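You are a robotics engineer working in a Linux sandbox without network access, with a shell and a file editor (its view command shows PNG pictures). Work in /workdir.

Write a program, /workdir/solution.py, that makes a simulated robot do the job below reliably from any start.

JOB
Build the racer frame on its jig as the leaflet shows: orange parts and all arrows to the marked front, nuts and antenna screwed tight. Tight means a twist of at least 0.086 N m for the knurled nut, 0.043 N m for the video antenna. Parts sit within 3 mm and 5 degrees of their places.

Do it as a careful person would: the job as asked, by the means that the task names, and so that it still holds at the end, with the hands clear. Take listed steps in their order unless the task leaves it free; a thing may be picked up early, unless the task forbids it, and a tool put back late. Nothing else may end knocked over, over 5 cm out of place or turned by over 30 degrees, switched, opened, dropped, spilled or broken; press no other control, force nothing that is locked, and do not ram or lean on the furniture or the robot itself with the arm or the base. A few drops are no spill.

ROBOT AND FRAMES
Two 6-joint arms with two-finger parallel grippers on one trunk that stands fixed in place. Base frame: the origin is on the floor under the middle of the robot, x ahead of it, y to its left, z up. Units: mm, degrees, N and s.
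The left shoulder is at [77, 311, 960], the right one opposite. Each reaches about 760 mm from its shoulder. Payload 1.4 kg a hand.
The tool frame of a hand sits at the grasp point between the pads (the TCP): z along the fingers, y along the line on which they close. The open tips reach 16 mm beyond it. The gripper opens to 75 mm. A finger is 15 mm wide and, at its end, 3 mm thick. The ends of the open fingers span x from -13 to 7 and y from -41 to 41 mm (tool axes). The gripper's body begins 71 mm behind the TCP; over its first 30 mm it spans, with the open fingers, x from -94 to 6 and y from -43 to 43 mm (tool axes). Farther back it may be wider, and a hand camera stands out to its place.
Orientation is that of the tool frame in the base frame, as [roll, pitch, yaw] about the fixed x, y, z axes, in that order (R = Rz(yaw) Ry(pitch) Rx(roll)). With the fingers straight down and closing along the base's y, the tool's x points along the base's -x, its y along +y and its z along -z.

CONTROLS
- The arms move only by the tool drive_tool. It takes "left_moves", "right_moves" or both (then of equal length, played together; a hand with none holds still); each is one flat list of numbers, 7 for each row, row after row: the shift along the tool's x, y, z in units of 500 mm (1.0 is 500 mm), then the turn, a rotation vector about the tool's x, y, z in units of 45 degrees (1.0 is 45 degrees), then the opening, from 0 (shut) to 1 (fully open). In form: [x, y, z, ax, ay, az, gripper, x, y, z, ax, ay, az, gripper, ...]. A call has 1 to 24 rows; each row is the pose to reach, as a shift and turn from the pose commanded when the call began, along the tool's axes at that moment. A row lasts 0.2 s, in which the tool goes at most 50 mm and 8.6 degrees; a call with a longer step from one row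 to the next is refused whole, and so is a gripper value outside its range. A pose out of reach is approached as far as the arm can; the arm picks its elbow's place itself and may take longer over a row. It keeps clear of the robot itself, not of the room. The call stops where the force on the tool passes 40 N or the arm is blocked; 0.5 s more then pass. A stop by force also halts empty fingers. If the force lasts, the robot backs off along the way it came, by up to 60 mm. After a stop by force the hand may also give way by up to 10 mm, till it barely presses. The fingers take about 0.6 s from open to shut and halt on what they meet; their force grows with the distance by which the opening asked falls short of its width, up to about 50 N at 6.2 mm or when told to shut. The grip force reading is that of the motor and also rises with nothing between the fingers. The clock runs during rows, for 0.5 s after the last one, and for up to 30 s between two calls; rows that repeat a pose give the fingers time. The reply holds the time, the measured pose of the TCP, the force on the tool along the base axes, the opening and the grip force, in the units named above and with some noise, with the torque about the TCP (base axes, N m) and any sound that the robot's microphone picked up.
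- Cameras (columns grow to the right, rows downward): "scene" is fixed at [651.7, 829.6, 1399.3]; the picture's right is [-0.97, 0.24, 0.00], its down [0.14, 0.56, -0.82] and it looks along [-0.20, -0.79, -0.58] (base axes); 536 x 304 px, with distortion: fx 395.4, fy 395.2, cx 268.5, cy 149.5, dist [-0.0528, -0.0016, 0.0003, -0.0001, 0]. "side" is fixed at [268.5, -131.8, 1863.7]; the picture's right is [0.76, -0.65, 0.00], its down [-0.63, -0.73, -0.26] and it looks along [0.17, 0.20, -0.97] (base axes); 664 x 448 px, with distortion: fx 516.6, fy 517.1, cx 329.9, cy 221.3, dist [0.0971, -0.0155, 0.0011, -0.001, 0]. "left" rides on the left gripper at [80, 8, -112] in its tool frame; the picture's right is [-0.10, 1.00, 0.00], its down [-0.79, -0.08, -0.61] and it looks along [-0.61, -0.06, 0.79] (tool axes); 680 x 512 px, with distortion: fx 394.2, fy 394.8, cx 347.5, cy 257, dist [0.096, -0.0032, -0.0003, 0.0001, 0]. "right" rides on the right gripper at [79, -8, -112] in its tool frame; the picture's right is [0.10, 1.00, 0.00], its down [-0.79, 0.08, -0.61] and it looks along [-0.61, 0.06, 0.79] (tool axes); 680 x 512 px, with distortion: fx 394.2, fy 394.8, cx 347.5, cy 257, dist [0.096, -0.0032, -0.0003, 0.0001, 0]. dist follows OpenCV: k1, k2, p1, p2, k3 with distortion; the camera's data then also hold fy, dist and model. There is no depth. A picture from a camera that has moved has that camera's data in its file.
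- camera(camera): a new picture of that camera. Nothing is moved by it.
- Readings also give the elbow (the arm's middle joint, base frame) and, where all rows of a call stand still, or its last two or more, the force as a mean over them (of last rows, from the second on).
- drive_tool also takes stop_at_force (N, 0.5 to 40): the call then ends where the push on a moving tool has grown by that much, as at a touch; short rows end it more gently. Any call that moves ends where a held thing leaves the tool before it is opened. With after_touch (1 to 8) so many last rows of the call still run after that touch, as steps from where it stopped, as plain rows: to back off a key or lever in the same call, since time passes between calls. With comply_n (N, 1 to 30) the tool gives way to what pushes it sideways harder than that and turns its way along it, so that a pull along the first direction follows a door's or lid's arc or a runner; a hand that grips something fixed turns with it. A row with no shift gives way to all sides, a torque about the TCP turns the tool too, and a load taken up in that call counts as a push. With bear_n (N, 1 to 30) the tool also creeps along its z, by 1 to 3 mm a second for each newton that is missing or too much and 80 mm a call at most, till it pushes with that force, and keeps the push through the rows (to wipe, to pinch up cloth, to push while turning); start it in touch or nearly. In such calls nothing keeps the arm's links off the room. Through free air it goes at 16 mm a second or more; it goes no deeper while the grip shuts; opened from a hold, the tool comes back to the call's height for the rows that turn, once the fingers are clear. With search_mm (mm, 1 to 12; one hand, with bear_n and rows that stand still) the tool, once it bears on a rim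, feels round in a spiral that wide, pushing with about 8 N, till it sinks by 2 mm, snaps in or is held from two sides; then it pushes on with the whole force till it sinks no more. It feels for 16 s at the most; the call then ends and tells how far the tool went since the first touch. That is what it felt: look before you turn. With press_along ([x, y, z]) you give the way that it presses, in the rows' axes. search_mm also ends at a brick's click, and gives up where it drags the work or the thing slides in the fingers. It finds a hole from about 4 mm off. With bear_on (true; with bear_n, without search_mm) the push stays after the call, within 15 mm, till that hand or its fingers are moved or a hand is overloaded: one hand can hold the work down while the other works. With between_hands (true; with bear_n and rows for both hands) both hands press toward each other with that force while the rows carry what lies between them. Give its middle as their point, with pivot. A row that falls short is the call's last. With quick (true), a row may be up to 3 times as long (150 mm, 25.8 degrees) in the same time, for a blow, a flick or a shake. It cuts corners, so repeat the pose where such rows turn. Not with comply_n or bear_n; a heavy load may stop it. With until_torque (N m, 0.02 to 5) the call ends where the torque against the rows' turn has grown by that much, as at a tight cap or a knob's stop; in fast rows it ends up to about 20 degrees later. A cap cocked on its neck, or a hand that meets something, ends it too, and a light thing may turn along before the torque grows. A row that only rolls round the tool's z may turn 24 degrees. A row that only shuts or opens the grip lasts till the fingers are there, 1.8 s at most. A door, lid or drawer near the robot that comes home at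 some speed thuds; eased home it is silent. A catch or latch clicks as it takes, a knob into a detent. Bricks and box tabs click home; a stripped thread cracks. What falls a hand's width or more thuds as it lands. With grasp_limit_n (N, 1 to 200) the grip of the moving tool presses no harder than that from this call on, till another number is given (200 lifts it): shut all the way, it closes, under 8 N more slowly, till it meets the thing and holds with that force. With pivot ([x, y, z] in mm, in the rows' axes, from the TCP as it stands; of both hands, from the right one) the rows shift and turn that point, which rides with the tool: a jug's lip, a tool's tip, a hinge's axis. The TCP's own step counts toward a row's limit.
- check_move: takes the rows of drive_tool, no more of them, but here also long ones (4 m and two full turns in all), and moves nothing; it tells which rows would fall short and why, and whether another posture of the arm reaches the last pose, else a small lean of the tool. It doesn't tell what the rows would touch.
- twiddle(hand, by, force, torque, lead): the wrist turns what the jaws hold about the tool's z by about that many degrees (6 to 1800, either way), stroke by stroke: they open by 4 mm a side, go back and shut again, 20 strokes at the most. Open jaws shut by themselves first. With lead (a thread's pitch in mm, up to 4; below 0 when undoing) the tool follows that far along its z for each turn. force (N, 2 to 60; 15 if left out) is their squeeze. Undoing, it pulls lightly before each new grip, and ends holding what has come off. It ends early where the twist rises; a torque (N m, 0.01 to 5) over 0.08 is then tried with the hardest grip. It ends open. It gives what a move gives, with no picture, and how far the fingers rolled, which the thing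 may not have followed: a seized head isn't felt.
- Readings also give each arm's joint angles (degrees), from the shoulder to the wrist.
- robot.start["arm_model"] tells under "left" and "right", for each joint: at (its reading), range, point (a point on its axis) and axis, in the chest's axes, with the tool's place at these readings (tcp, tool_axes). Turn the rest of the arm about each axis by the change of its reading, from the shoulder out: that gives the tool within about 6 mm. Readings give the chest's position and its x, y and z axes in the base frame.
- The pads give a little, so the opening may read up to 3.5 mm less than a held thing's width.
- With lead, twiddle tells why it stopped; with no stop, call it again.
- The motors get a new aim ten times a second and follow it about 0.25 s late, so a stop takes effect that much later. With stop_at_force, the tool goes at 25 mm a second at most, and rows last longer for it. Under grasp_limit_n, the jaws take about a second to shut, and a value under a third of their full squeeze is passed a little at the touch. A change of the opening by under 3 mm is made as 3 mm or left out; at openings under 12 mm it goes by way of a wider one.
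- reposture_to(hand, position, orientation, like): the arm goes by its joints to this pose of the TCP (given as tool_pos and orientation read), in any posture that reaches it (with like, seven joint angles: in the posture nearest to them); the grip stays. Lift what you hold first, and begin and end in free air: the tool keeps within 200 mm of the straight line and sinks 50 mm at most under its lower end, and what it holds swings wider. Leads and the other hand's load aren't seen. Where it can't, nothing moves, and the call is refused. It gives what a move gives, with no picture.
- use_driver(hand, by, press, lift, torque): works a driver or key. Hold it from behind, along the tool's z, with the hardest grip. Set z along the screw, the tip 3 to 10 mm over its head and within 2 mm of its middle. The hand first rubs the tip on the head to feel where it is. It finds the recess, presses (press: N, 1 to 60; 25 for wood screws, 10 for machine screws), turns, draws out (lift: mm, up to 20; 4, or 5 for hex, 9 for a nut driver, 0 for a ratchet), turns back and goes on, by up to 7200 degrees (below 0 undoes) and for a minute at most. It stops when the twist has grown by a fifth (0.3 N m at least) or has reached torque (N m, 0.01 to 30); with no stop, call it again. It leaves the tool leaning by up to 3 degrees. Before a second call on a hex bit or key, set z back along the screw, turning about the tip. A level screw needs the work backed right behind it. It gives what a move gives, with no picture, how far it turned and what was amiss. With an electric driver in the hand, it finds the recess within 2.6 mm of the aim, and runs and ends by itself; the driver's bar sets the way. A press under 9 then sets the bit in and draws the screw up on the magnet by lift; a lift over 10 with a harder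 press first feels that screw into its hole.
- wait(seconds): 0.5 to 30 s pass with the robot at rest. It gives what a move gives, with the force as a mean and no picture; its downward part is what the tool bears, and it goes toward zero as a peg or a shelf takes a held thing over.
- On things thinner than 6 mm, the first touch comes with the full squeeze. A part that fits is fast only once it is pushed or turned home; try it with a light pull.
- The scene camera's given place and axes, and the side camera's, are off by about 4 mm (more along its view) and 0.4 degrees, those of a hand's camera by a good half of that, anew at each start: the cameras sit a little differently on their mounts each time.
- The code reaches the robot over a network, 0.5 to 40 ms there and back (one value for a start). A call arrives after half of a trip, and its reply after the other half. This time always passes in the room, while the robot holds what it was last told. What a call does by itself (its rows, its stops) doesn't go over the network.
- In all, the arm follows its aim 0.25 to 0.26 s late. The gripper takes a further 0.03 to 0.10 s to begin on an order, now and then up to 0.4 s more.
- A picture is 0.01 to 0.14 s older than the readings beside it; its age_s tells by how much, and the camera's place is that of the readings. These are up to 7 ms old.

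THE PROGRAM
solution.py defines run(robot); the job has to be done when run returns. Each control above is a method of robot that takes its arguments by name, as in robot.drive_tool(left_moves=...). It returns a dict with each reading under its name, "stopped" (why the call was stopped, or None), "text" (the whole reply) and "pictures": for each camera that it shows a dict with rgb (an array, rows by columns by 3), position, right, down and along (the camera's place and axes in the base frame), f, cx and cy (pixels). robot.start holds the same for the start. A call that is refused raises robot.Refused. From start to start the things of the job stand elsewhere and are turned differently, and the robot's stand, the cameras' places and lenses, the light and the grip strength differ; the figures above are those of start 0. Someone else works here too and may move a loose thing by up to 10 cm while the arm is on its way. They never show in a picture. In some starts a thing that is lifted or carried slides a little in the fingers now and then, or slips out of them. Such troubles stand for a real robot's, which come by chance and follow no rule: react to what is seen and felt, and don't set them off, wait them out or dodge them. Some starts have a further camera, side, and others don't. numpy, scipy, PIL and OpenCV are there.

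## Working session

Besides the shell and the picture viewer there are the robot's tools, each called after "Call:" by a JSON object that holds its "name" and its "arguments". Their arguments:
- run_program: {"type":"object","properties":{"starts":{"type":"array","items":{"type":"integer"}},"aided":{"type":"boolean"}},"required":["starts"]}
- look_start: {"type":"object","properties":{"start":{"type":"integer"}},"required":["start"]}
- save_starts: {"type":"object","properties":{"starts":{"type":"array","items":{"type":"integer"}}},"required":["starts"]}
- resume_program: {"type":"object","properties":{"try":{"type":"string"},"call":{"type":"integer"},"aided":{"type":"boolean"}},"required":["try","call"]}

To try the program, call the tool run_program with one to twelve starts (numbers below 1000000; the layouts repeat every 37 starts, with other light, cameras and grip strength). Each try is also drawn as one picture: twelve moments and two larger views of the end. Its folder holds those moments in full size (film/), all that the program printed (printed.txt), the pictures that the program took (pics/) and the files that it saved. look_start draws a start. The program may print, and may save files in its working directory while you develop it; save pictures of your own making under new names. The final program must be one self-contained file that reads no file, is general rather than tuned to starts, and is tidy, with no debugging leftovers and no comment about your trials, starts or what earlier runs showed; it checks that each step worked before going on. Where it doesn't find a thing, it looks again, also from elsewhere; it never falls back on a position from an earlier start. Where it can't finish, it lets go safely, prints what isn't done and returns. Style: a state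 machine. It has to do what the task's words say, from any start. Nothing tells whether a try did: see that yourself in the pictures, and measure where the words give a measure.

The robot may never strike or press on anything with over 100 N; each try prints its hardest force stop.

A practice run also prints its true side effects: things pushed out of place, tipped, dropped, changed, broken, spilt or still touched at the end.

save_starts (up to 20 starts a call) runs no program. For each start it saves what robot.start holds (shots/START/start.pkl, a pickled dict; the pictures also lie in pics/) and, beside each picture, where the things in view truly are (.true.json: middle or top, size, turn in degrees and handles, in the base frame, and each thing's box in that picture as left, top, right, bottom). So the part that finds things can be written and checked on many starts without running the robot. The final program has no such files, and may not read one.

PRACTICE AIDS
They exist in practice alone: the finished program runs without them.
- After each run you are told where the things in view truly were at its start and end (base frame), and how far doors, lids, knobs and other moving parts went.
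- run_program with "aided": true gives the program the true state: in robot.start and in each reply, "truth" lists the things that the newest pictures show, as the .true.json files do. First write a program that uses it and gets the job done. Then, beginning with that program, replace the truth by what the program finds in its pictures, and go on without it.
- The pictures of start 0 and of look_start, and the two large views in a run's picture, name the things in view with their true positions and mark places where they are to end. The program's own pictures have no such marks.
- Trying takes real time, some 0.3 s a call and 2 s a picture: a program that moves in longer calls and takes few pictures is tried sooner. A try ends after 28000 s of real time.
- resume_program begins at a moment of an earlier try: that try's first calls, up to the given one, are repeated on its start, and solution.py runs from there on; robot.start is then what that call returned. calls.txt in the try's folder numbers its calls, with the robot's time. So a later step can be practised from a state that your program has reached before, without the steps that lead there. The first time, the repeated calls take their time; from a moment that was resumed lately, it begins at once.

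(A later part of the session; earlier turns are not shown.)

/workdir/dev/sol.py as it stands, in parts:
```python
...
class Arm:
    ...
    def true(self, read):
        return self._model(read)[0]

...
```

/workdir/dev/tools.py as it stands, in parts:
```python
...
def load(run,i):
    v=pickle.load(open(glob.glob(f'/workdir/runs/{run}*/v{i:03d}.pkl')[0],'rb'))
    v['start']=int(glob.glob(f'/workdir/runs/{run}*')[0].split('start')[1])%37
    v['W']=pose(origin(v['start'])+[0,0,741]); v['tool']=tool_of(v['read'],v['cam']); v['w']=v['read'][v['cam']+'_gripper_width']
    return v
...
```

```bash
cd /workdir && cat src/70_plan.py src/80_job.py dev/build.py dev/note.py dev/fake.py dev/tools.py dev/mont.py dev/x_ctl.py
```

```text
# ---------------------------------------------------------------- planning

OUTER_TIP, INNER_TIP, STUD = 62.5, 49.5, np.array([32.93, 0, 38.5])
REGRASP_COST = 5.0


def raised(T, mm):
    return shift(z=mm) @ T


def hand_clearance(tool, opening, obstacles, rises=(0,)):
    """The hand's least distance from the obstacles, at each of some heights over a pose."""
    local = apply(inv(tool), obstacles)
    up, out = tool[2, :3], []
    middle = local - up * np.mean(rises)
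    reach = np.abs(up) * np.ptp(rises) + 22
    local = local[(np.abs(middle[:, 0]) < 100 + reach[0]) & (np.abs(middle[:, 1]) < 68 + reach[1])
                  & (middle[:, 2] < 16 + reach[2])]
    for rise in rises:
        out.append(hand_distance(local - up * rise, opening).min(initial=22))
    return np.array(out)


def entry_height(thing, seat):
    """How far over its seat a thing first meets a pin."""
    holes = apply(seat, thing.kind.holes)
    far = np.abs(holes[:, :2]).max(1)
    tips = np.where(far > 45, 20 + STUD[2], np.where(far > 21, OUTER_TIP, INNER_TIP))
    return (tips - holes[:, 2]).max(), (tips - holes[:, 2]).min()


class Station:
    """One place where a thing may lie, and what each arm and grasp would cost there."""

    def __init__(self, thing, T, arms, grasps, widths, obstacles, seat=False, extra=0.0):
        self.thing, self.T, self.arms, self.widths, self.seat = thing, T, arms, widths, seat
        self.obstacles, self.extra, self.details = obstacles, extra, {}
        self.poses = T @ thing.kind.twins
        self.tools = tools = self.poses[:, None] @ grasps
        top = entry_height(thing, T)[0] + 5 if seat else 10
        slant = np.degrees(np.arccos(np.clip(-tools[..., 2, 2], -1, 1)))
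        cost = (np.maximum(slant - 15, 0) / 30) ** 2 + 1.5 * np.maximum(tools[..., 2, 0], 0)
        corners = np.array([hand_corners(w + 8) for w in widths])
        corners = np.einsum("knij,ncj->knci", tools[..., :3, :3], corners) + tools[..., None, :3, 3]
        over = corners[..., 2] - ground(corners, 3)
        tips, rest = over[..., [0, 1, 6, 7]].min(-1), over[..., [2, 3, 4, 5, 8, 9, 10, 11]].min(-1)
        cost = cost + np.where((tips < -0.9) | (rest < 8), np.inf, 1.2 * np.maximum(1.5 - tips, 0) ** 2)
        cost = cost + 6 * np.abs(tools[..., 2, 1])
        self.cost = np.array([cost] * len(arms))
        for i, arm in enumerate(arms):
            room = np.minimum(arm.joints(tools)[1], arm.joints(shift(z=top) @ tools)[1])
            self.cost[i] += np.where(room < 1.5, np.inf, 4 * np.exp(-np.maximum(room, 0) / 7))

    def check(self, arm, twin, grasp):
        """Tests one hold for collisions, once. Tells whether that had been done before."""
        if (twin, grasp) in self.details:
            return True
        tool, width = self.tools[twin, grasp], self.widths[grasp]
        if self.seat:
            first, last = entry_height(self.thing, self.T)
            rises = np.r_[0, np.arange(1.5, first + 14, 2.5)]
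            gaps = np.minimum(*(hand_clearance(tool, w, self.obstacles, rises) for w in (width, width + 5)))
            gaps = np.minimum.accumulate(gaps[::-1])[::-1]
            costs = np.where((gaps > 0.8) & (rises <= max(0, last - 5)), 0.2 * rises + 5 / np.maximum(gaps, 0.1) ** 1.5, np.inf)
            cost, detail = costs.min(), rises[costs.argmin()]
        else:
            around = np.vstack([self.obstacles, apply(self.poses[twin], self.thing.kind.cloud)])
            openings = (width + 13, width + 7)
            gaps = [hand_clearance(tool, w, around, (0, 4, 9, 15, 23, 33)).min() for w in openings]
            gap = min(max(gaps), hand_clearance(tool, width, self.obstacles)[0] + 0.7)
            cost, detail = 5 / gap ** 1.5 if gap > 0.8 else np.inf, openings[int(np.argmax(gaps))]
        self.details[twin, grasp] = detail
        self.cost[:, twin, grasp] += cost
        return False


class Move:
    """One carry: which arm takes the thing how, and where it brings it."""

    def __init__(self, cost, arm, grasp, source, target):
        self.cost, self.arm, self.grasp = cost, arm, grasp
        self.tool, self.opening = source
        self.station, twin = target
        self.place, self.detail = self.station.poses[twin], self.station.details[twin, grasp]


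def free_places(world, thing, obstacles):
    """Poses on bare parts of the board where a thing could be put down for a new grasp."""
    kind = thing.kind
    taken = np.vstack([obstacles[obstacles[:, 2] > 0.5, :2], circle(75, 40), circle(105, 60) * [1, 0.9]])
    taken = np.vstack([taken, circle(40, 20)])
    cell, corner = 2.0, np.array([-200.0, -360.0])
    free = on_board(np.stack(np.meshgrid(np.arange(170) * cell + corner[0], np.arange(360) * cell + corner[1],
                                         indexing="ij"), -1), 4).astype(np.uint8)
    i = ((taken - corner) / cell).round().astype(int)
    i = i[((i >= 0) & (i < free.shape)).all(1)]
    free[i[:, 0], i[:, 1]] = 0
    room = cv2.distanceTransform(cv2.erode(free, np.ones((2, 2), np.uint8)), cv2.DIST_L2, 5) * cell
    grid = np.array(list(itertools.product(range(-160, 101, 10), range(-320, 321, 10))), float)
    now = thing.holder.tool @ thing.T if thing.holder else thing.T
    hubs = np.array([apply(now, kind.middle)[:2], (-120, 135), (0, 135), (-120, -140), (-120, -250), (-140, 0)])
    rests = [rest for i, rest in enumerate(kind.rests) if i == 0 or norm(rest[2, :3] - now[2, :3]) < 0.5
             or i < kind.usual and lean(now) > 45 or not kind.twin and lean(now) > 45]
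    for rest in rests:
        for yaw in range(0, max(1, kind.twin) if lean(rest) < 1 else 360, 15):
            lie = turn(z=yaw) @ pose(-apply(rest, kind.middle) * [1, 1, 0]) @ rest
            i = ((grid[:, None] + apply(lie, thin(kind.cloud, 70))[:, :2] - corner) / cell).round().astype(int)
            gaps = room[np.clip(i[..., 0], 0, 169), np.clip(i[..., 1], 0, 359)].min(1)
            value = np.where(gaps < 7, 1e6, 8 * np.maximum(16 - gaps, 0))
            for k in {int(np.argmin(value + np.linalg.norm(grid - hub, axis=1))) for hub in hubs}:
                if gaps[k] >= 7:
                    yield shift(*grid[k]) @ lie, value[k] / 60 + (kind.colour == RED and not kind.twin and lean(rest) < 1)


def plan(world, thing, seat, shun=()):
    """The first carry of the cheapest way to get a thing onto its seat (None: out of the way)."""
    kind = thing.kind
    obstacles = world.obstacles(but=[thing])
    arms, grasps, widths, costs = world.arms, kind.grasps, kind.widths, kind.costs
    if thing.holder:
        grasps, widths, costs = np.concatenate([grasps, [inv(thing.T)]]), np.r_[widths, thing.width], np.r_[costs, 0]

    def station(T, **more):
        return Station(thing, T, arms, grasps, widths, obstacles, **more)

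    hold = np.full((2, len(grasps)), np.inf)
    if thing.holder:
        source = None
        hold[arms.index(thing.holder), -1] = 0
    else:
        source = station(thing.T)
        for i, arm in enumerate(arms):
            now = arm.tool
            if norm(now[:3, 3] - apply(thing.T, kind.middle)) < 130:
                source.cost[i] += 0.15 * (3 - np.einsum("knij,ij->kn", source.tools[..., :3, :3], now[:3, :3])) ** 0.5 * 4 - 0.8
            for tool in shun:
                source.cost[i] += 3 * (np.abs(source.tools[..., :3, :3] - tool[:3, :3]).max((-1, -2)) < 0.3)
    goals = [station(seat, seat=True)] if seat is not None else []
    move = cheapest(source, hold, [], goals, costs) if goals else None
    if move is None or move.cost > REGRASP_COST + 4:
        stops = [station(T, extra=extra) for T, extra in free_places(world, thing, obstacles)]
        move = cheapest(source, hold, stops, goals, costs) if goals else cheapest(source, hold, [], stops, costs)
    return move


def cheapest(source, hold, stops, goals, costs):
    """Searches chains of up to four carries; collisions are tested only along the best one."""
    stations = stops + goals
    if not goals:
        return None
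    table = np.array([s.cost.min(1) for s in stations])
    extras = np.array([s.extra for s in stations])
    for _ in range(2500):
        holds = [source.cost.min(1) + costs if source else hold]
        reached = []
        for _ in range(4 if stops else 1):
            total = (table + holds[-1]).reshape(len(table), -1)
            reached.append((total.min(1) + extras, total.argmin(1)))
            if stops:
                again = table[:len(stops)] + (reached[-1][0][:len(stops)] + REGRASP_COST)[:, None, None]
                holds.append(again.min(0) + costs)
                reached[-1] += (again.argmin(0),)
        ends = np.array([r[0][len(stops):] for r in reached])
        depth, goal = np.unravel_index(ends.argmin(), ends.shape)
        if not np.isfinite(ends.min()):
            return None
        at, tested = len(stops) + goal, True
        for layer in range(depth, -1, -1):
            arm, grasp = np.unravel_index(reached[layer][1][at], hold.shape)
            target = stations[at]
            before = reached[layer - 1][2][arm, grasp] if layer else None
            twins = []
            for index, place in ((at, target), (before, stations[before] if layer else source)):
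                if place:
                    twins.append(int(place.cost[arm, :, grasp].argmin()))
                    tested &= place.check(arm, twins[-1], grasp)
                    if index is not None:
                        table[index] = place.cost.min(1)
            at = before
        if tested:
            start = (source.tools[twins[1], grasp], source.details[twins[1], grasp]) if source else (None, None)
            return Move(ends.min(), target.arms[arm], grasp, start, (target, twins[0]))
    return None


def within_reach(arm, tool):
    """The pose itself, or the nearest one toward (or away from) the shoulder that the arm reaches."""
    inward = unit((arm.stand[:3, 3] - tool[:3, 3]) * [1, 1, 0])
    ways = np.array([pose(inward * mm) @ tool for mm in sorted(range(-60, 200, 4), key=abs)])
    room = arm.joints(ways)[1]
    return ways[np.argmax(room > 0.5)] if room.max() > 0.5 else None


def eased(length, step):
    """Shares of a way, slow at both ends, none longer than step."""
    count = max(1, math.ceil(1.45 * length / step))
    t = (np.arange(count) + 1) / count
    return 0.2 * t + 0.8 * (1 - np.cos(math.pi * t)) / 2


def straight(A, B, step=20):
    return [blend(A, B, t) for t in eased(max(norm(B[:3, 3] - A[:3, 3]), 4 * angle_between(A, B)), step)]


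def swing(arm, A, B):
    """From A to B by the joints, but never lower than along a straight slope."""
    qa, qb = (backward(arm.reading(T))[0] for T in (A, B))
    length = max(norm(B[:3, 3] - A[:3, 3]) * 1.1, 5.6 * angle_between(A, B), 5 * np.abs(qb - qa).max() / DEG)
    path = []
    for t in eased(length, 42):
        T = arm.true(forward(qa + (qb - qa) * t)[0])
        higher = within_reach(arm, raised(T, max(0, A[2, 3] + (B[2, 3] - A[2, 3]) * t - T[2, 3])))
        path.append(T if higher is None else higher)
    return path[:-1] + [B]


def route(world, arm, goal):
    """A way from where the hand is to a pose, as low as keeps it and its load clear."""
    start, obstacles = arm.tool, world.obstacles()
    tree = cKDTree(obstacles) if arm.held else None
    opening = max(arm.opening, arm.grip * OPEN)

    def gap(T):
        points = apply(T, hand_corners(opening))
        least = hand_clearance(T, opening, obstacles)[0]
        if arm.held:
            load = apply(T @ arm.held.T, arm.held.kind.cloud[::4])
            points = np.vstack([points, load])
            least = min(least, tree.query(load, distance_upper_bound=22)[0].min())
        return min(least, (points[:, 2] - ground(points, 10)).min())

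    best = None
    ends = min(gap(start), gap(goal), 8)
    top = max(start[2, 3], goal[2, 3])
    for height in (None, top, top + 15, top + 30, top + 50, top + 80, top + 120, top + 170):
        a, b = (T if height is None else within_reach(arm, raised(T, height - T[2, 3])) for T in (start, goal))
        if a is None or b is None:
            continue
        up, over, down = straight(start, a), swing(arm, a, b), straight(b, goal)
        need = 14 if norm(a[:3, 3] - b[:3, 3]) > 25 or angle_between(a, b) > 12 else ends - 1
        dense = [T for A, B in zip([a] + over, over) for T in between(A, B, 16, 7)]
        spare = min(min(gap(T) for T in dense) - need, min(gap(T) for T in up + down) - ends + 2)
        if best is None or spare > best[0]:
            best = spare, up * (a is not start) + over + down * (b is not goal)
        if spare >= 0:
            break
    note('  route', arm.hand, 'to', goal[:3, 3], 'spare', best[0], 'height', height, 'rows', len(best[1]))  #D
    return best[1]


def viewpoint(arm, target, distance):
    """A reachable pose from which the hand's camera sees a point, clear of the fingers."""
    ray = arm.mount[:3, 3] + distance * arm.mount[:3, :3] @ unit([0, -0.3, 1])
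    bearing = math.degrees(math.atan2(*(np.asarray(target)[:2] - arm.stand[:2, 3])[::-1]))
    options = [(abs(tilt - 5) / 20 + abs(yaw) / 60, hand_pose(target, yaw, tilt) @ pose(-ray))
               for tilt in range(-20, 51, 5) for yaw in (0, bearing / 2, bearing)]
    room = arm.joints(np.array([T for _, T in options]))[1]
    value = np.array([cost for cost, _ in options]) + np.maximum(8 - room, 0)
    return options[value.argmin()][1] if room[value.argmin()] > 0 else None


# ---------------------------------------------------------------- the job

def seat_of_motor(x, y):
    return shift(80 * x, 80 * y, 20) @ turn(z=math.degrees(math.atan2(y, x)))


STEPS = ([("blue", seat_of_motor(1, y)) for y in (-1, 1)] + [("orange", seat_of_motor(-1, y)) for y in (-1, 1)]
         + [("clamp", shift(z=25)), ("speed", shift(z=27)), ("flight", shift(z=35)),
            ("tail", shift(OUTER, 0, 20)), ("cage", shift(-OUTER, 0, 20)), ("top", shift(z=51))]
         + [("nut", shift(x * OUTER, y * OUTER, 53)) for x in (1, -1) for y in (1, -1)]
         + [("antenna", shift(OUTER + STUD[0], 0, 51.6))])
import glob,sys
src=''.join(open(f).read() for f in sorted(glob.glob('/workdir/src/*.py')))
hooks=open('/workdir/dev/note.py').read()
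open('/workdir/dev/sol.py','w').write(src+hooks)
if sys.argv[1:]==['final']:
    open('/workdir/solution.py','w').write(''.join(l for l in src.splitlines(True) if not l.rstrip().endswith('#D')))
elif len(sys.argv)>1:
    open('/workdir/solution.py','w').write(src+hooks+''.join('\n\n'+open(f'/workdir/dev/{n}.py').read() for n in sys.argv[1:]))


np.set_printoptions(precision=2,suppress=True,linewidth=200)
NOTE={'file':None,'t':0,'calls':0}
def note(*a):
    s=' '.join(f'{x:.2f}' if isinstance(x,float) else str(x) for x in a)
    if NOTE['file']: NOTE['file'].write(f"[{NOTE['calls']} {NOTE['t']:.0f}] {s}\n");NOTE['file'].flush()
    elif NOTE.get('print',1): print(s)
FILM={'n':0,'dir':None}
def film(view,guesses,arm,world):
    if not FILM['dir']: return
    im=cv2.resize(view.rgb[...,::-1],None,fx=1.5,fy=1.5,interpolation=cv2.INTER_CUBIC)
    for g in guesses:
        col=(255,255,0) if g.share>.55 else (0,255,255) if g.share>.36 else (255,0,255)
        for u,w in ((view.project(apply(g.seen,g.edges[:,:3]))+.5)*1.5).astype(int):
            if 0<=u<im.shape[1] and 0<=w<im.shape[0]: im[w,u]=col
    im=np.ascontiguousarray(im[::-1,::-1]);cv2.putText(im,f"{FILM['n']} call {NOTE['calls']} {arm.hand}",(3,16),0,.55,(0,255,255))
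    cv2.imwrite(f"{FILM['dir']}/f{FILM['n']:03d}.jpg",im,[1,92]);note('  film',FILM['n']);FILM['n']+=1
from ba import *
import sol;sol.NOTE['print']=0
class R: pass
KEY={'orange motor arm':'orange','blue motor arm':'blue','arm clamp':'clamp','top plate':'top','speed controller':'speed','flight controller':'flight','knurled nut':'nut','camera cage':'cage','tail mount':'tail','video antenna':'antenna'}
_k=all_kinds();sol.all_kinds=lambda:_k
def fake_world(s):
    r=R();r.start=pickle.load(open(f'/workdir/shots/{s}/start.pkl','rb'));o=origin(s)+[0,0,741]
    sol.find_board=lambda r:pose(o);w=World(r)
    for t in truth_things(s):
        if t['name'] not in KEY: continue
        kind=w.kinds[KEY[t['name']]];e,c,yaw=KINDS[t['name']];th=[x for x in w.things if x.kind is kind and x.T is None]
        if not th: continue
        rest=kind.rests[1 if t['tilt']>60 else 0];c=np.array(c,float)
        T=pose(np.array(t['centre'])-o)@turn(z=t['yaw']+yaw)@pose(R=rest[:3,:3])@pose(-c)
        low=apply(T,kind.cloud)[:,2].min();lv=min([0,-11]+([kind.rail] if kind.rail else []),key=lambda z:abs(z-low))
        th[0].T=raised(T,lv-low);th[0].cov=spread(.3,.3)
    return w
def tdesc(T):
    y=T[:3,1];yaw=np.degrees(np.arctan2(-y[0],y[1]));f=np.array([np.cos(yaw*DEG),np.sin(yaw*DEG),0]);return f'y{yaw:.0f}t{np.degrees(np.arctan2(T[:3,2]@f,-T[2,2])):.0f}'
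if __name__=='__main__':
  for s in map(int,sys.argv[1:]):
    w=fake_world(s);print('start',s,origin(s)[:2],[t.kind.name for t in w.missing()]);t0=time.time()
    for key,seat in STEPS:
        c=[t for t in w.things if t.kind is w.kinds[key] and t.goal is None and t.T is not None]
        if not c: continue
        th=c[0];out=''
        for n in range(5):
            m=plan(w,th,seat)
            if m is None: out+=' NONE';break
            G=th.kind.grasps[m.grasp];out+=f" [{m.cost:.1f} {m.arm.hand[0]} w{th.kind.widths[m.grasp]:.0f} {tdesc(m.tool)}>{tdesc(m.place@G)} "+(f"rel{m.detail}]" if m.station.seat else f"@{m.place[0,3]:.0f},{m.place[1,3]:.0f}]")
            th.T=m.place
            if m.station.seat: break
        th.T=seat;th.goal=seat;print(f'  {key:7}',out)
    print('  time',round(time.time()-t0))
import pickle,glob,json,sys,time,os
sys.path.insert(0,'/workdir/dev')
from sol import *
np.set_printoptions(precision=2,suppress=True,linewidth=200)
from rect0 import origin
def tool_of(read,h): return pose(read[h+'_tool_pos'])@turn(*read[h+'_orientation'])
def load(run,i):
    v=pickle.load(open(glob.glob(f'/workdir/runs/{run}*/v{i:03d}.pkl')[0],'rb'))
    v['start']=int(glob.glob(f'/workdir/runs/{run}*')[0].split('start')[1])%37
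    v['W']=pose(origin(v['start'])+[0,0,741]); v['tool']=tool_of(v['read'],v['cam']); v['w']=v['read'][v['cam']+'_gripper_width']
    return v
def draw(view,items,sc=1,crop=None,flip=True):
    im=cv2.resize(view.rgb[...,::-1],None,fx=sc,fy=sc,interpolation=cv2.INTER_CUBIC)
    for edges,T,col in items:
        for u,w in (view.project(apply(T,edges[:,:3]))+.5)*sc-.5:
            if 0<=u<im.shape[1]-1 and 0<=w<im.shape[0]-1:
                if sc>=3: cv2.circle(im,(int(u*8),int(w*8)),8,col,-1,cv2.LINE_AA,3)
                else: im[int(w+.5),int(u+.5)]=col
    if crop is not None:
        x0,y0,x1,y1=(int(max(0,c*sc)) for c in crop); im=im[y0:y1,x0:x1]
    return np.ascontiguousarray(im[::-1,::-1] if flip else im)
def montage(ims,cols,name='m'):
    H=max(i.shape[0] for i in ims);W=max(i.shape[1] for i in ims)
    ims=[cv2.copyMakeBorder(i,0,H-i.shape[0],0,W-i.shape[1],0) for i in ims]
    while len(ims)%cols: ims.append(ims[0]*0)
    cv2.imwrite(f'/workdir/view/{name}.png',np.vstack([np.hstack(ims[i:i+cols]) for i in range(0,len(ims),cols)]))
def ortho(view,T,xr,yr,res=8,grid=5):
    """plane z=0 of T; picture x right = plane x, up = plane y"""
    xs=np.arange(xr[0],xr[1],1/res);ys=np.arange(yr[1],yr[0],-1/res);X,Y=np.meshgrid(xs,ys)
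    uv=view.project(apply(T,np.stack([X,Y,X*0],-1))).astype(np.float32)
    im=cv2.remap(view.rgb[...,::-1].copy(),uv,None,cv2.INTER_CUBIC)
    im=(255*(im/255.)**0.75).astype(np.uint8)
    for x in range(int(np.ceil(xr[0]/grid))*grid,int(xr[1]),grid):
        for y in range(int(np.ceil(yr[0]/grid))*grid,int(yr[1]),grid):
            p=(int(round((x-xr[0])*res)),int(round((yr[1]-y)*res)))
            cv2.circle(im,p,2 if x%(2*grid)==0 and y%(2*grid)==0 else 1,(255,255,0) if x and y else (255,0,255),-1)
        if x%(2*grid)==0: cv2.putText(im,str(x),(int((x-xr[0])*res)-6,10),0,.35,(0,255,255))
    for y in range(int(np.ceil(yr[0]/grid))*grid,int(yr[1]),grid):
        if y%(2*grid)==0: cv2.putText(im,str(y),(0,int((yr[1]-y)*res)+3),0,.35,(0,255,255))
    return im
def fingers_at(F,Tt,w): return [(F[0],Tt@shift(y=w/2)),(F[1],Tt@shift(y=-w/2))]
import sys,pickle,cv2,numpy as np,glob
# usage: mont.py run cols scale crop(x0,y0,x1,y1 or -) idx...
run=glob.glob(f'/workdir/runs/{sys.argv[1]}*')[0]; cols=int(sys.argv[2]); sc=float(sys.argv[3]); crop=sys.argv[4]
ims=[]
for a in sys.argv[5:]:
    c=crop
    if ':' in a: a,c=a.split(':')
    v=pickle.load(open(f'{run}/v{int(a):03d}.pkl','rb'))
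    im=np.ascontiguousarray(v['pic']['rgb'][::-1,::-1,::-1])
    if c!='-':
        x0,y0,x1,y1=map(int,c.split(',')); im=im[y0:y1,x0:x1]
    im=cv2.resize(im,None,fx=sc,fy=sc,interpolation=cv2.INTER_CUBIC if sc>1 else cv2.INTER_AREA)
    cv2.putText(im,f"{a} {v.get('tag','')}",(3,14),0,0.45,(0,255,255),1); ims.append(im)
H=max(i.shape[0] for i in ims);W=max(i.shape[1] for i in ims)
ims=[cv2.copyMakeBorder(i,0,H-i.shape[0],0,W-i.shape[1],0) for i in ims]
while len(ims)%cols: ims.append(ims[0]*0)
cv2.imwrite('/workdir/view/m.png',np.vstack([np.hstack(ims[i:i+cols]) for i in range(0,len(ims),cols)]))
def run(robot):
    import pickle
    st=robot.start;h='right';log=[]
    S=pose(st['chest position'],np.array(st['chest axes']).T)@shift(60,-300,0)
    cur={'aim':inv(S)@tool_reading(st,h)}
    def drive(qs,tag,**kw):
        Ts=[forward(q)[0] for q in qs];rows=[]
        for T in Ts:
            d=twist(inv(cur['aim'])@T);rows+=list(d[:3]/500)+list(d[3:]/DEG/45)+[1.0]
        r=robot.drive_tool(right_moves=[float(v) for v in rows],**kw);cur['aim']=Ts[-1]
        q=backward(inv(S)@tool_reading(r,h))[0];log.append((tag,np.array(qs),q,r['t'],r['stopped'],r[h+'_force']));return q
    def line(a,b,n): return [a+(b-a)*(i+1)/n for i in range(n)]
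    rng=np.random.default_rng(1)
    q=backward(cur['aim'])[0]
    first=st['left_tool_pos'][1]>300 and st['right_tool_pos'][1]<-300
    for r,tilt in ([(420,10),(560,32)] if first else [(500,20),(620,44)]):
        T0=turn(z=-5)@hand_pose((r,0,-90),-10,tilt);q0,room=backward(T0);print(room)
        n=22;drive(line(q,q0,n),'go');q=q0
        up=lambda mm:backward(shift(z=mm)@T0)[0]-q0
        for k in range(7):
            for mode in ('dither','dither2','approach'):
                away=rng.normal(0,1,6)*DEG;q1=q0+rng.normal(0,.15,6)*DEG
                if mode=='dither':
                    amp=np.array([.6,1.2,1.2,1.2,.6,.6])*DEG*np.array([1,1,-1,1,1,1])
                    drive([q0+away,q0+away]+[q1+amp*a for a in(1,-.85,.7,-.58,.46,-.34,.22,-.1,0)],mode)
                elif mode=='dither2':
                    amp=np.array([.9,2,2,2,1,1])*DEG*np.array([1,1,-1,1,1,1])
                    drive([q0+away,q0+away]+[q1+amp*(-1)**i*(1-i/16) for i in range(17)],mode)
                else:
                    back=up(10)+np.array([.7,0,0,0,.8,.8])*DEG
                    drive([q0+away,q0+away,q1+back,q1+back]+line(q1+back,q1,4),mode)
                if k<4:
                    for j in (1,2): drive(line(q1+up(3-3*j),q1+up(-3*j),2),mode+' down')
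            q=log[-1][1][-1]
        drive([q0],'rest')
        for k in range(3):
            log.append(('wait',None,backward(inv(S)@tool_reading(robot.wait(seconds=.5),h))[0],0,0,0))
        q=q0
        for k in range(30):
            q=q+np.array([.06,.06,-.1,.1,.1,.1])*DEG*(1 if k<15 else -1)*1.2;drive([q],'creep')
    pickle.dump(log,open('log.pkl','wb'))
```

View /workdir/start0/pics/000_scene.png

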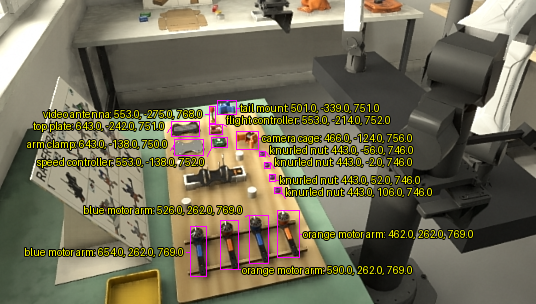

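```bash
cd /workdir && head -20 runs/009*/calls.txt | cut -c1-200; ls runs; sed -n 1,30p dev/ba.py | cut -c1-220; python3 - <<'E'
import json
print(json.dumps(json.load(open('/workdir/shots/0/pics/000_scene.true.json')))[:1500]) if __import__('os').path.exists('/workdir/shots/0/pics/000_scene.true.json') else print(__import__('os').listdir('/workdir/shots/0'), __import__('os').listdir('/workdir/shots/0/pics'))
E
```

```text
==> runs/009_start0/calls.txt <==
1 5.0 s drive_tool
2 7.7 s drive_tool
3 8.6 s drive_tool
4 9.6 s drive_tool
5 13.9 s drive_tool
6 14.8 s drive_tool
7 15.7 s drive_tool
8 17.9 s drive_tool
9 18.8 s drive_tool
10 19.7 s drive_tool
11 22.4 s drive_tool
12 23.3 s drive_tool
13 24.2 s drive_tool
14 28.6 s drive_tool
15 29.5 s drive_tool
16 30.4 s drive_tool
17 32.5 s drive_tool
18 33.4 s drive_tool
19 34.3 s drive_tool
20 37.1 s drive_tool

==> runs/009_start1/calls.txt <==
1 5.0 s drive_tool
2 7.8 s drive_tool
3 8.7 s drive_tool
4 9.7 s drive_tool
5 14.0 s drive_tool
6 15.1 s drive_tool
7 16.0 s drive_tool
8 18.2 s drive_tool
9 19.1 s drive_tool
10 20.1 s drive_tool
11 22.8 s drive_tool
12 23.8 s drive_tool
13 24.7 s drive_tool
14 29.1 s drive_tool
15 30.0 s drive_tool
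16 31.0 s drive_tool
17 33.2 s drive_tool
18 34.2 s drive_tool
19 35.1 s drive_tool
20 37.9 s drive_tool
003_start3
004_start21
005_start21
006_start21
007_start16
007_start24
007_start27
007_start34
008_start2
009_start0
009_start1
"""bundle adjustment of float literals in model functions"""
from tools import *
import ast,sol,scipy.linalg
SRC='/workdir/src/20_models.py'
class Params:
    def __init__(s,funcs):
        s.src=open(SRC).read();s.tree=ast.parse(s.src);s.nodes=[];s.owner=[]
        for f in s.tree.body:
            if isinstance(f,ast.FunctionDef) and f.name in funcs:
                skip=set()
                for n in ast.walk(f):
                    if isinstance(n,ast.Call) and getattr(n.func,'id',getattr(n.func,'attr',''))in('Shape','slab','fill','paint','lump'): skip|={id(m) for m in ast.walk(n)}
                for n in ast.walk(f):
                    if isinstance(n,ast.Constant) and type(n.value) is float and id(n) not in skip: s.nodes.append(n);s.owner.append(f.name)
        s.x=np.array([n.value for n in s.nodes]);s.x0=s.x.copy()
    def ns(s,x):
        for n,v in zip(s.nodes,x): n.value=float(v)
        d=dict(vars(sol));exec(compile(s.tree,'m','exec'),d);return d
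    def write(s):
        lines=s.src.split('\n')
        for n,v in sorted(zip(s.nodes,s.x),key=lambda a:(a[0].lineno,-a[0].col_offset)):
            l=lines[n.lineno-1];lines[n.lineno-1]=l[:n.col_offset]+(f'{v:.2f}' if f'{v:.2f}'[-1]!='0' else f'{v:.1f}')+l[n.end_col_offset:]
        open(SRC,'w').write('\n'.join(lines))
_p=sol.pieces
def shapes_and_jac(P,exprs):
    out={};ns=P.ns(P.x);rec={}
    for e in exprs:
        rec[e]=[]
        def pc(l,st,r=rec[e]): r.append(_p(l,st));return r[-1]
        sol.pieces=pc;out[e]=[eval(e,ns),{}]
{"time_s": 0.0, "things": [{"name": "orange motor arm", "centre": [462.0, 262.0, 769.0], "size": [116.0, 28.0, 40.0], "yaw": -90.0, "tilt": 0, "foot_top_z": [749.0, 789.0], "box": [277, 210, 299, 257]}, {"name": "orange motor arm", "centre": [590.0, 262.0, 769.0], "size": [116.0, 28.0, 40.0], "yaw": -90.0, "tilt": 0, "foot_top_z": [749.0, 789.0], "box": [220, 220, 238, 269]}, {"name": "blue motor arm", "centre": [526.0, 262.0, 769.0], "size": [116.0, 28.0, 40.0], "yaw": -90.0, "tilt": 0, "foot_top_z": [749.0, 789.0], "box": [249, 215, 268, 263]}, {"name": "blue motor arm", "centre": [654.0, 262.0, 769.0], "size": [116.0, 28.0, 40.0], "yaw": -90.0, "tilt": 0, "foot_top_z": [749.0, 789.0], "box": [190, 226, 206, 276]}, {"name": "arm clamp", "centre": [643.0, -138.0, 750.0], "size": [74.0, 82.0, 2.0], "yaw": -90.0, "tilt": 0, "foot_top_z": [749.0, 751.0], "box": [174, 139, 203, 155]}, {"name": "speed controller", "centre": [553.0, -138.0, 752.0], "size": [40.0, 40.0, 8.0], "yaw": 0.0, "tilt": 0, "foot_top_z": [748.0, 756.0], "box": [211, 137, 227, 147]}, {"name": "flight controller", "centre": [553.0, -214.0, 752.0], "size": [38.0, 38.0, 8.0], "yaw": -90.0, "tilt": 0, "foot_top_z": [748.0, 756.0], "box": [209, 124, 222, 134]}, {"name": "camera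 cage", "centre": [466.0, -124.0, 756.0], "size": [67.0, 50.0, 31.0], "yaw": -54.0, "tilt": 0, "foot_top_z": [741.0, 772.0], "box": [236, 131, 258, 149]}, {"name": "tail mount", "centre": [501.0, -339.0, 751.0], "size": [67.0, 47.0, 39.0], 
```

```bash
cd /workdir && grep -n "KINDS\|def truth_things" -A3 dev/ba.py | cut -c1-420 | head -30; cat dev/rect0.py | head -12 | cut -c1-200; head -5 runs/006*/calls.txt; cat runs/009_start0/printed.txt | head; ls runs/006*/ | head -8; ls runs/006*/pics | head -4; df -h /workdir | tail -1
```

```text
83:def truth_things(s):
84-    things={}
85-    for f in glob.glob(f'/workdir/shots/{s}/pics/*.true.json'):
86-        for t in json.load(open(f))['things']: things[(t['name'],tuple(t['centre']))]=t
--
88:KINDS={'orange motor arm':('motor_shape(0)',(-44,0,20),0),'blue motor arm':('motor_shape(1)',(-44,0,20),0),'arm clamp':('clamp_shape()',(0,0,1),90),'top plate':('top_shape()',(0,0,2),90),
89- 'speed controller':('speed_shape()',(0,0,4),90),'flight controller':('flight_shape()',(0,0,4),90),'knurled nut':('nut_shape()',(0,0,5),0),
90- 'camera cage':('cage_shape()',(-19.7,0,15.3),90),'tail mount':('tail_shape()',(18.2,0,19.4),90),'video antenna':('antenna_shape()',(0,0,27),90)}
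91-def scene_bodies(run,s,bodies):
--
96:        if t['name'] not in KINDS or t['tilt']>0: continue
97:        e,c,yaw=KINDS[t['name']]
98-        if not hasattr(sol,e.split('(')[0]): continue
99-        T=pose(np.array(t['centre'])-o)@turn(z=t['yaw']+yaw)@pose(-np.array(c,float));T[2,3]=t['foot_top_z'][0]-741
100-        bodies[run,i]=dict(expr=e,T=T,prior=T,cov=spread([1,1,.3 if 'contr' in t['name'] else .05],np.array([.1,.1,1])));keys.append((run,i))
import json,pickle,glob
from base0 import *
def origin(s):
    for f in glob.glob(f'/workdir/shots/{s}/pics/*.true.json'):
        for t in json.load(open(f))['things']:
            if t['name']=='arm clamp': return np.array([t['centre'][0]-55,t['centre'][1]+163,0.])
def proj(pic,P):
    C=(P-pic['position'])@np.array([pic['right'],pic['down'],pic['along']]).T
    x=C[...,0]/C[...,2];y=C[...,1]/C[...,2];r=x*x+y*y;k=pic['dist'];d=1+k[0]*r+k[1]*r*r
    return np.stack([pic['f']*(x*d+2*k[2]*x*y+k[3]*(r+2*x*x))+pic['cx'],pic['fy']*(y*d+k[2]*(r+2*y*y)+2*k[3]*x*y)+pic['cy']],-1)
if __name__=='__main__':
    xs=np.arange(280,-260,-0.6);ys=np.arange(400,-440,-0.6)
1 2.4 s drive_tool
2 4.2 s drive_tool
3 6.7 s drive_tool
4 6.7 s camera
5 8.3 s drive_tool
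35.03854262925544
35.657663443533544
calls.txt
film
film.png
pics
printed.txt
solution.py
v000.pkl
v001.pkl
000_left.json
000_left.png
000_right.json
000_right.png
/dev/vda        252G  1.9G   80G   3% /
```

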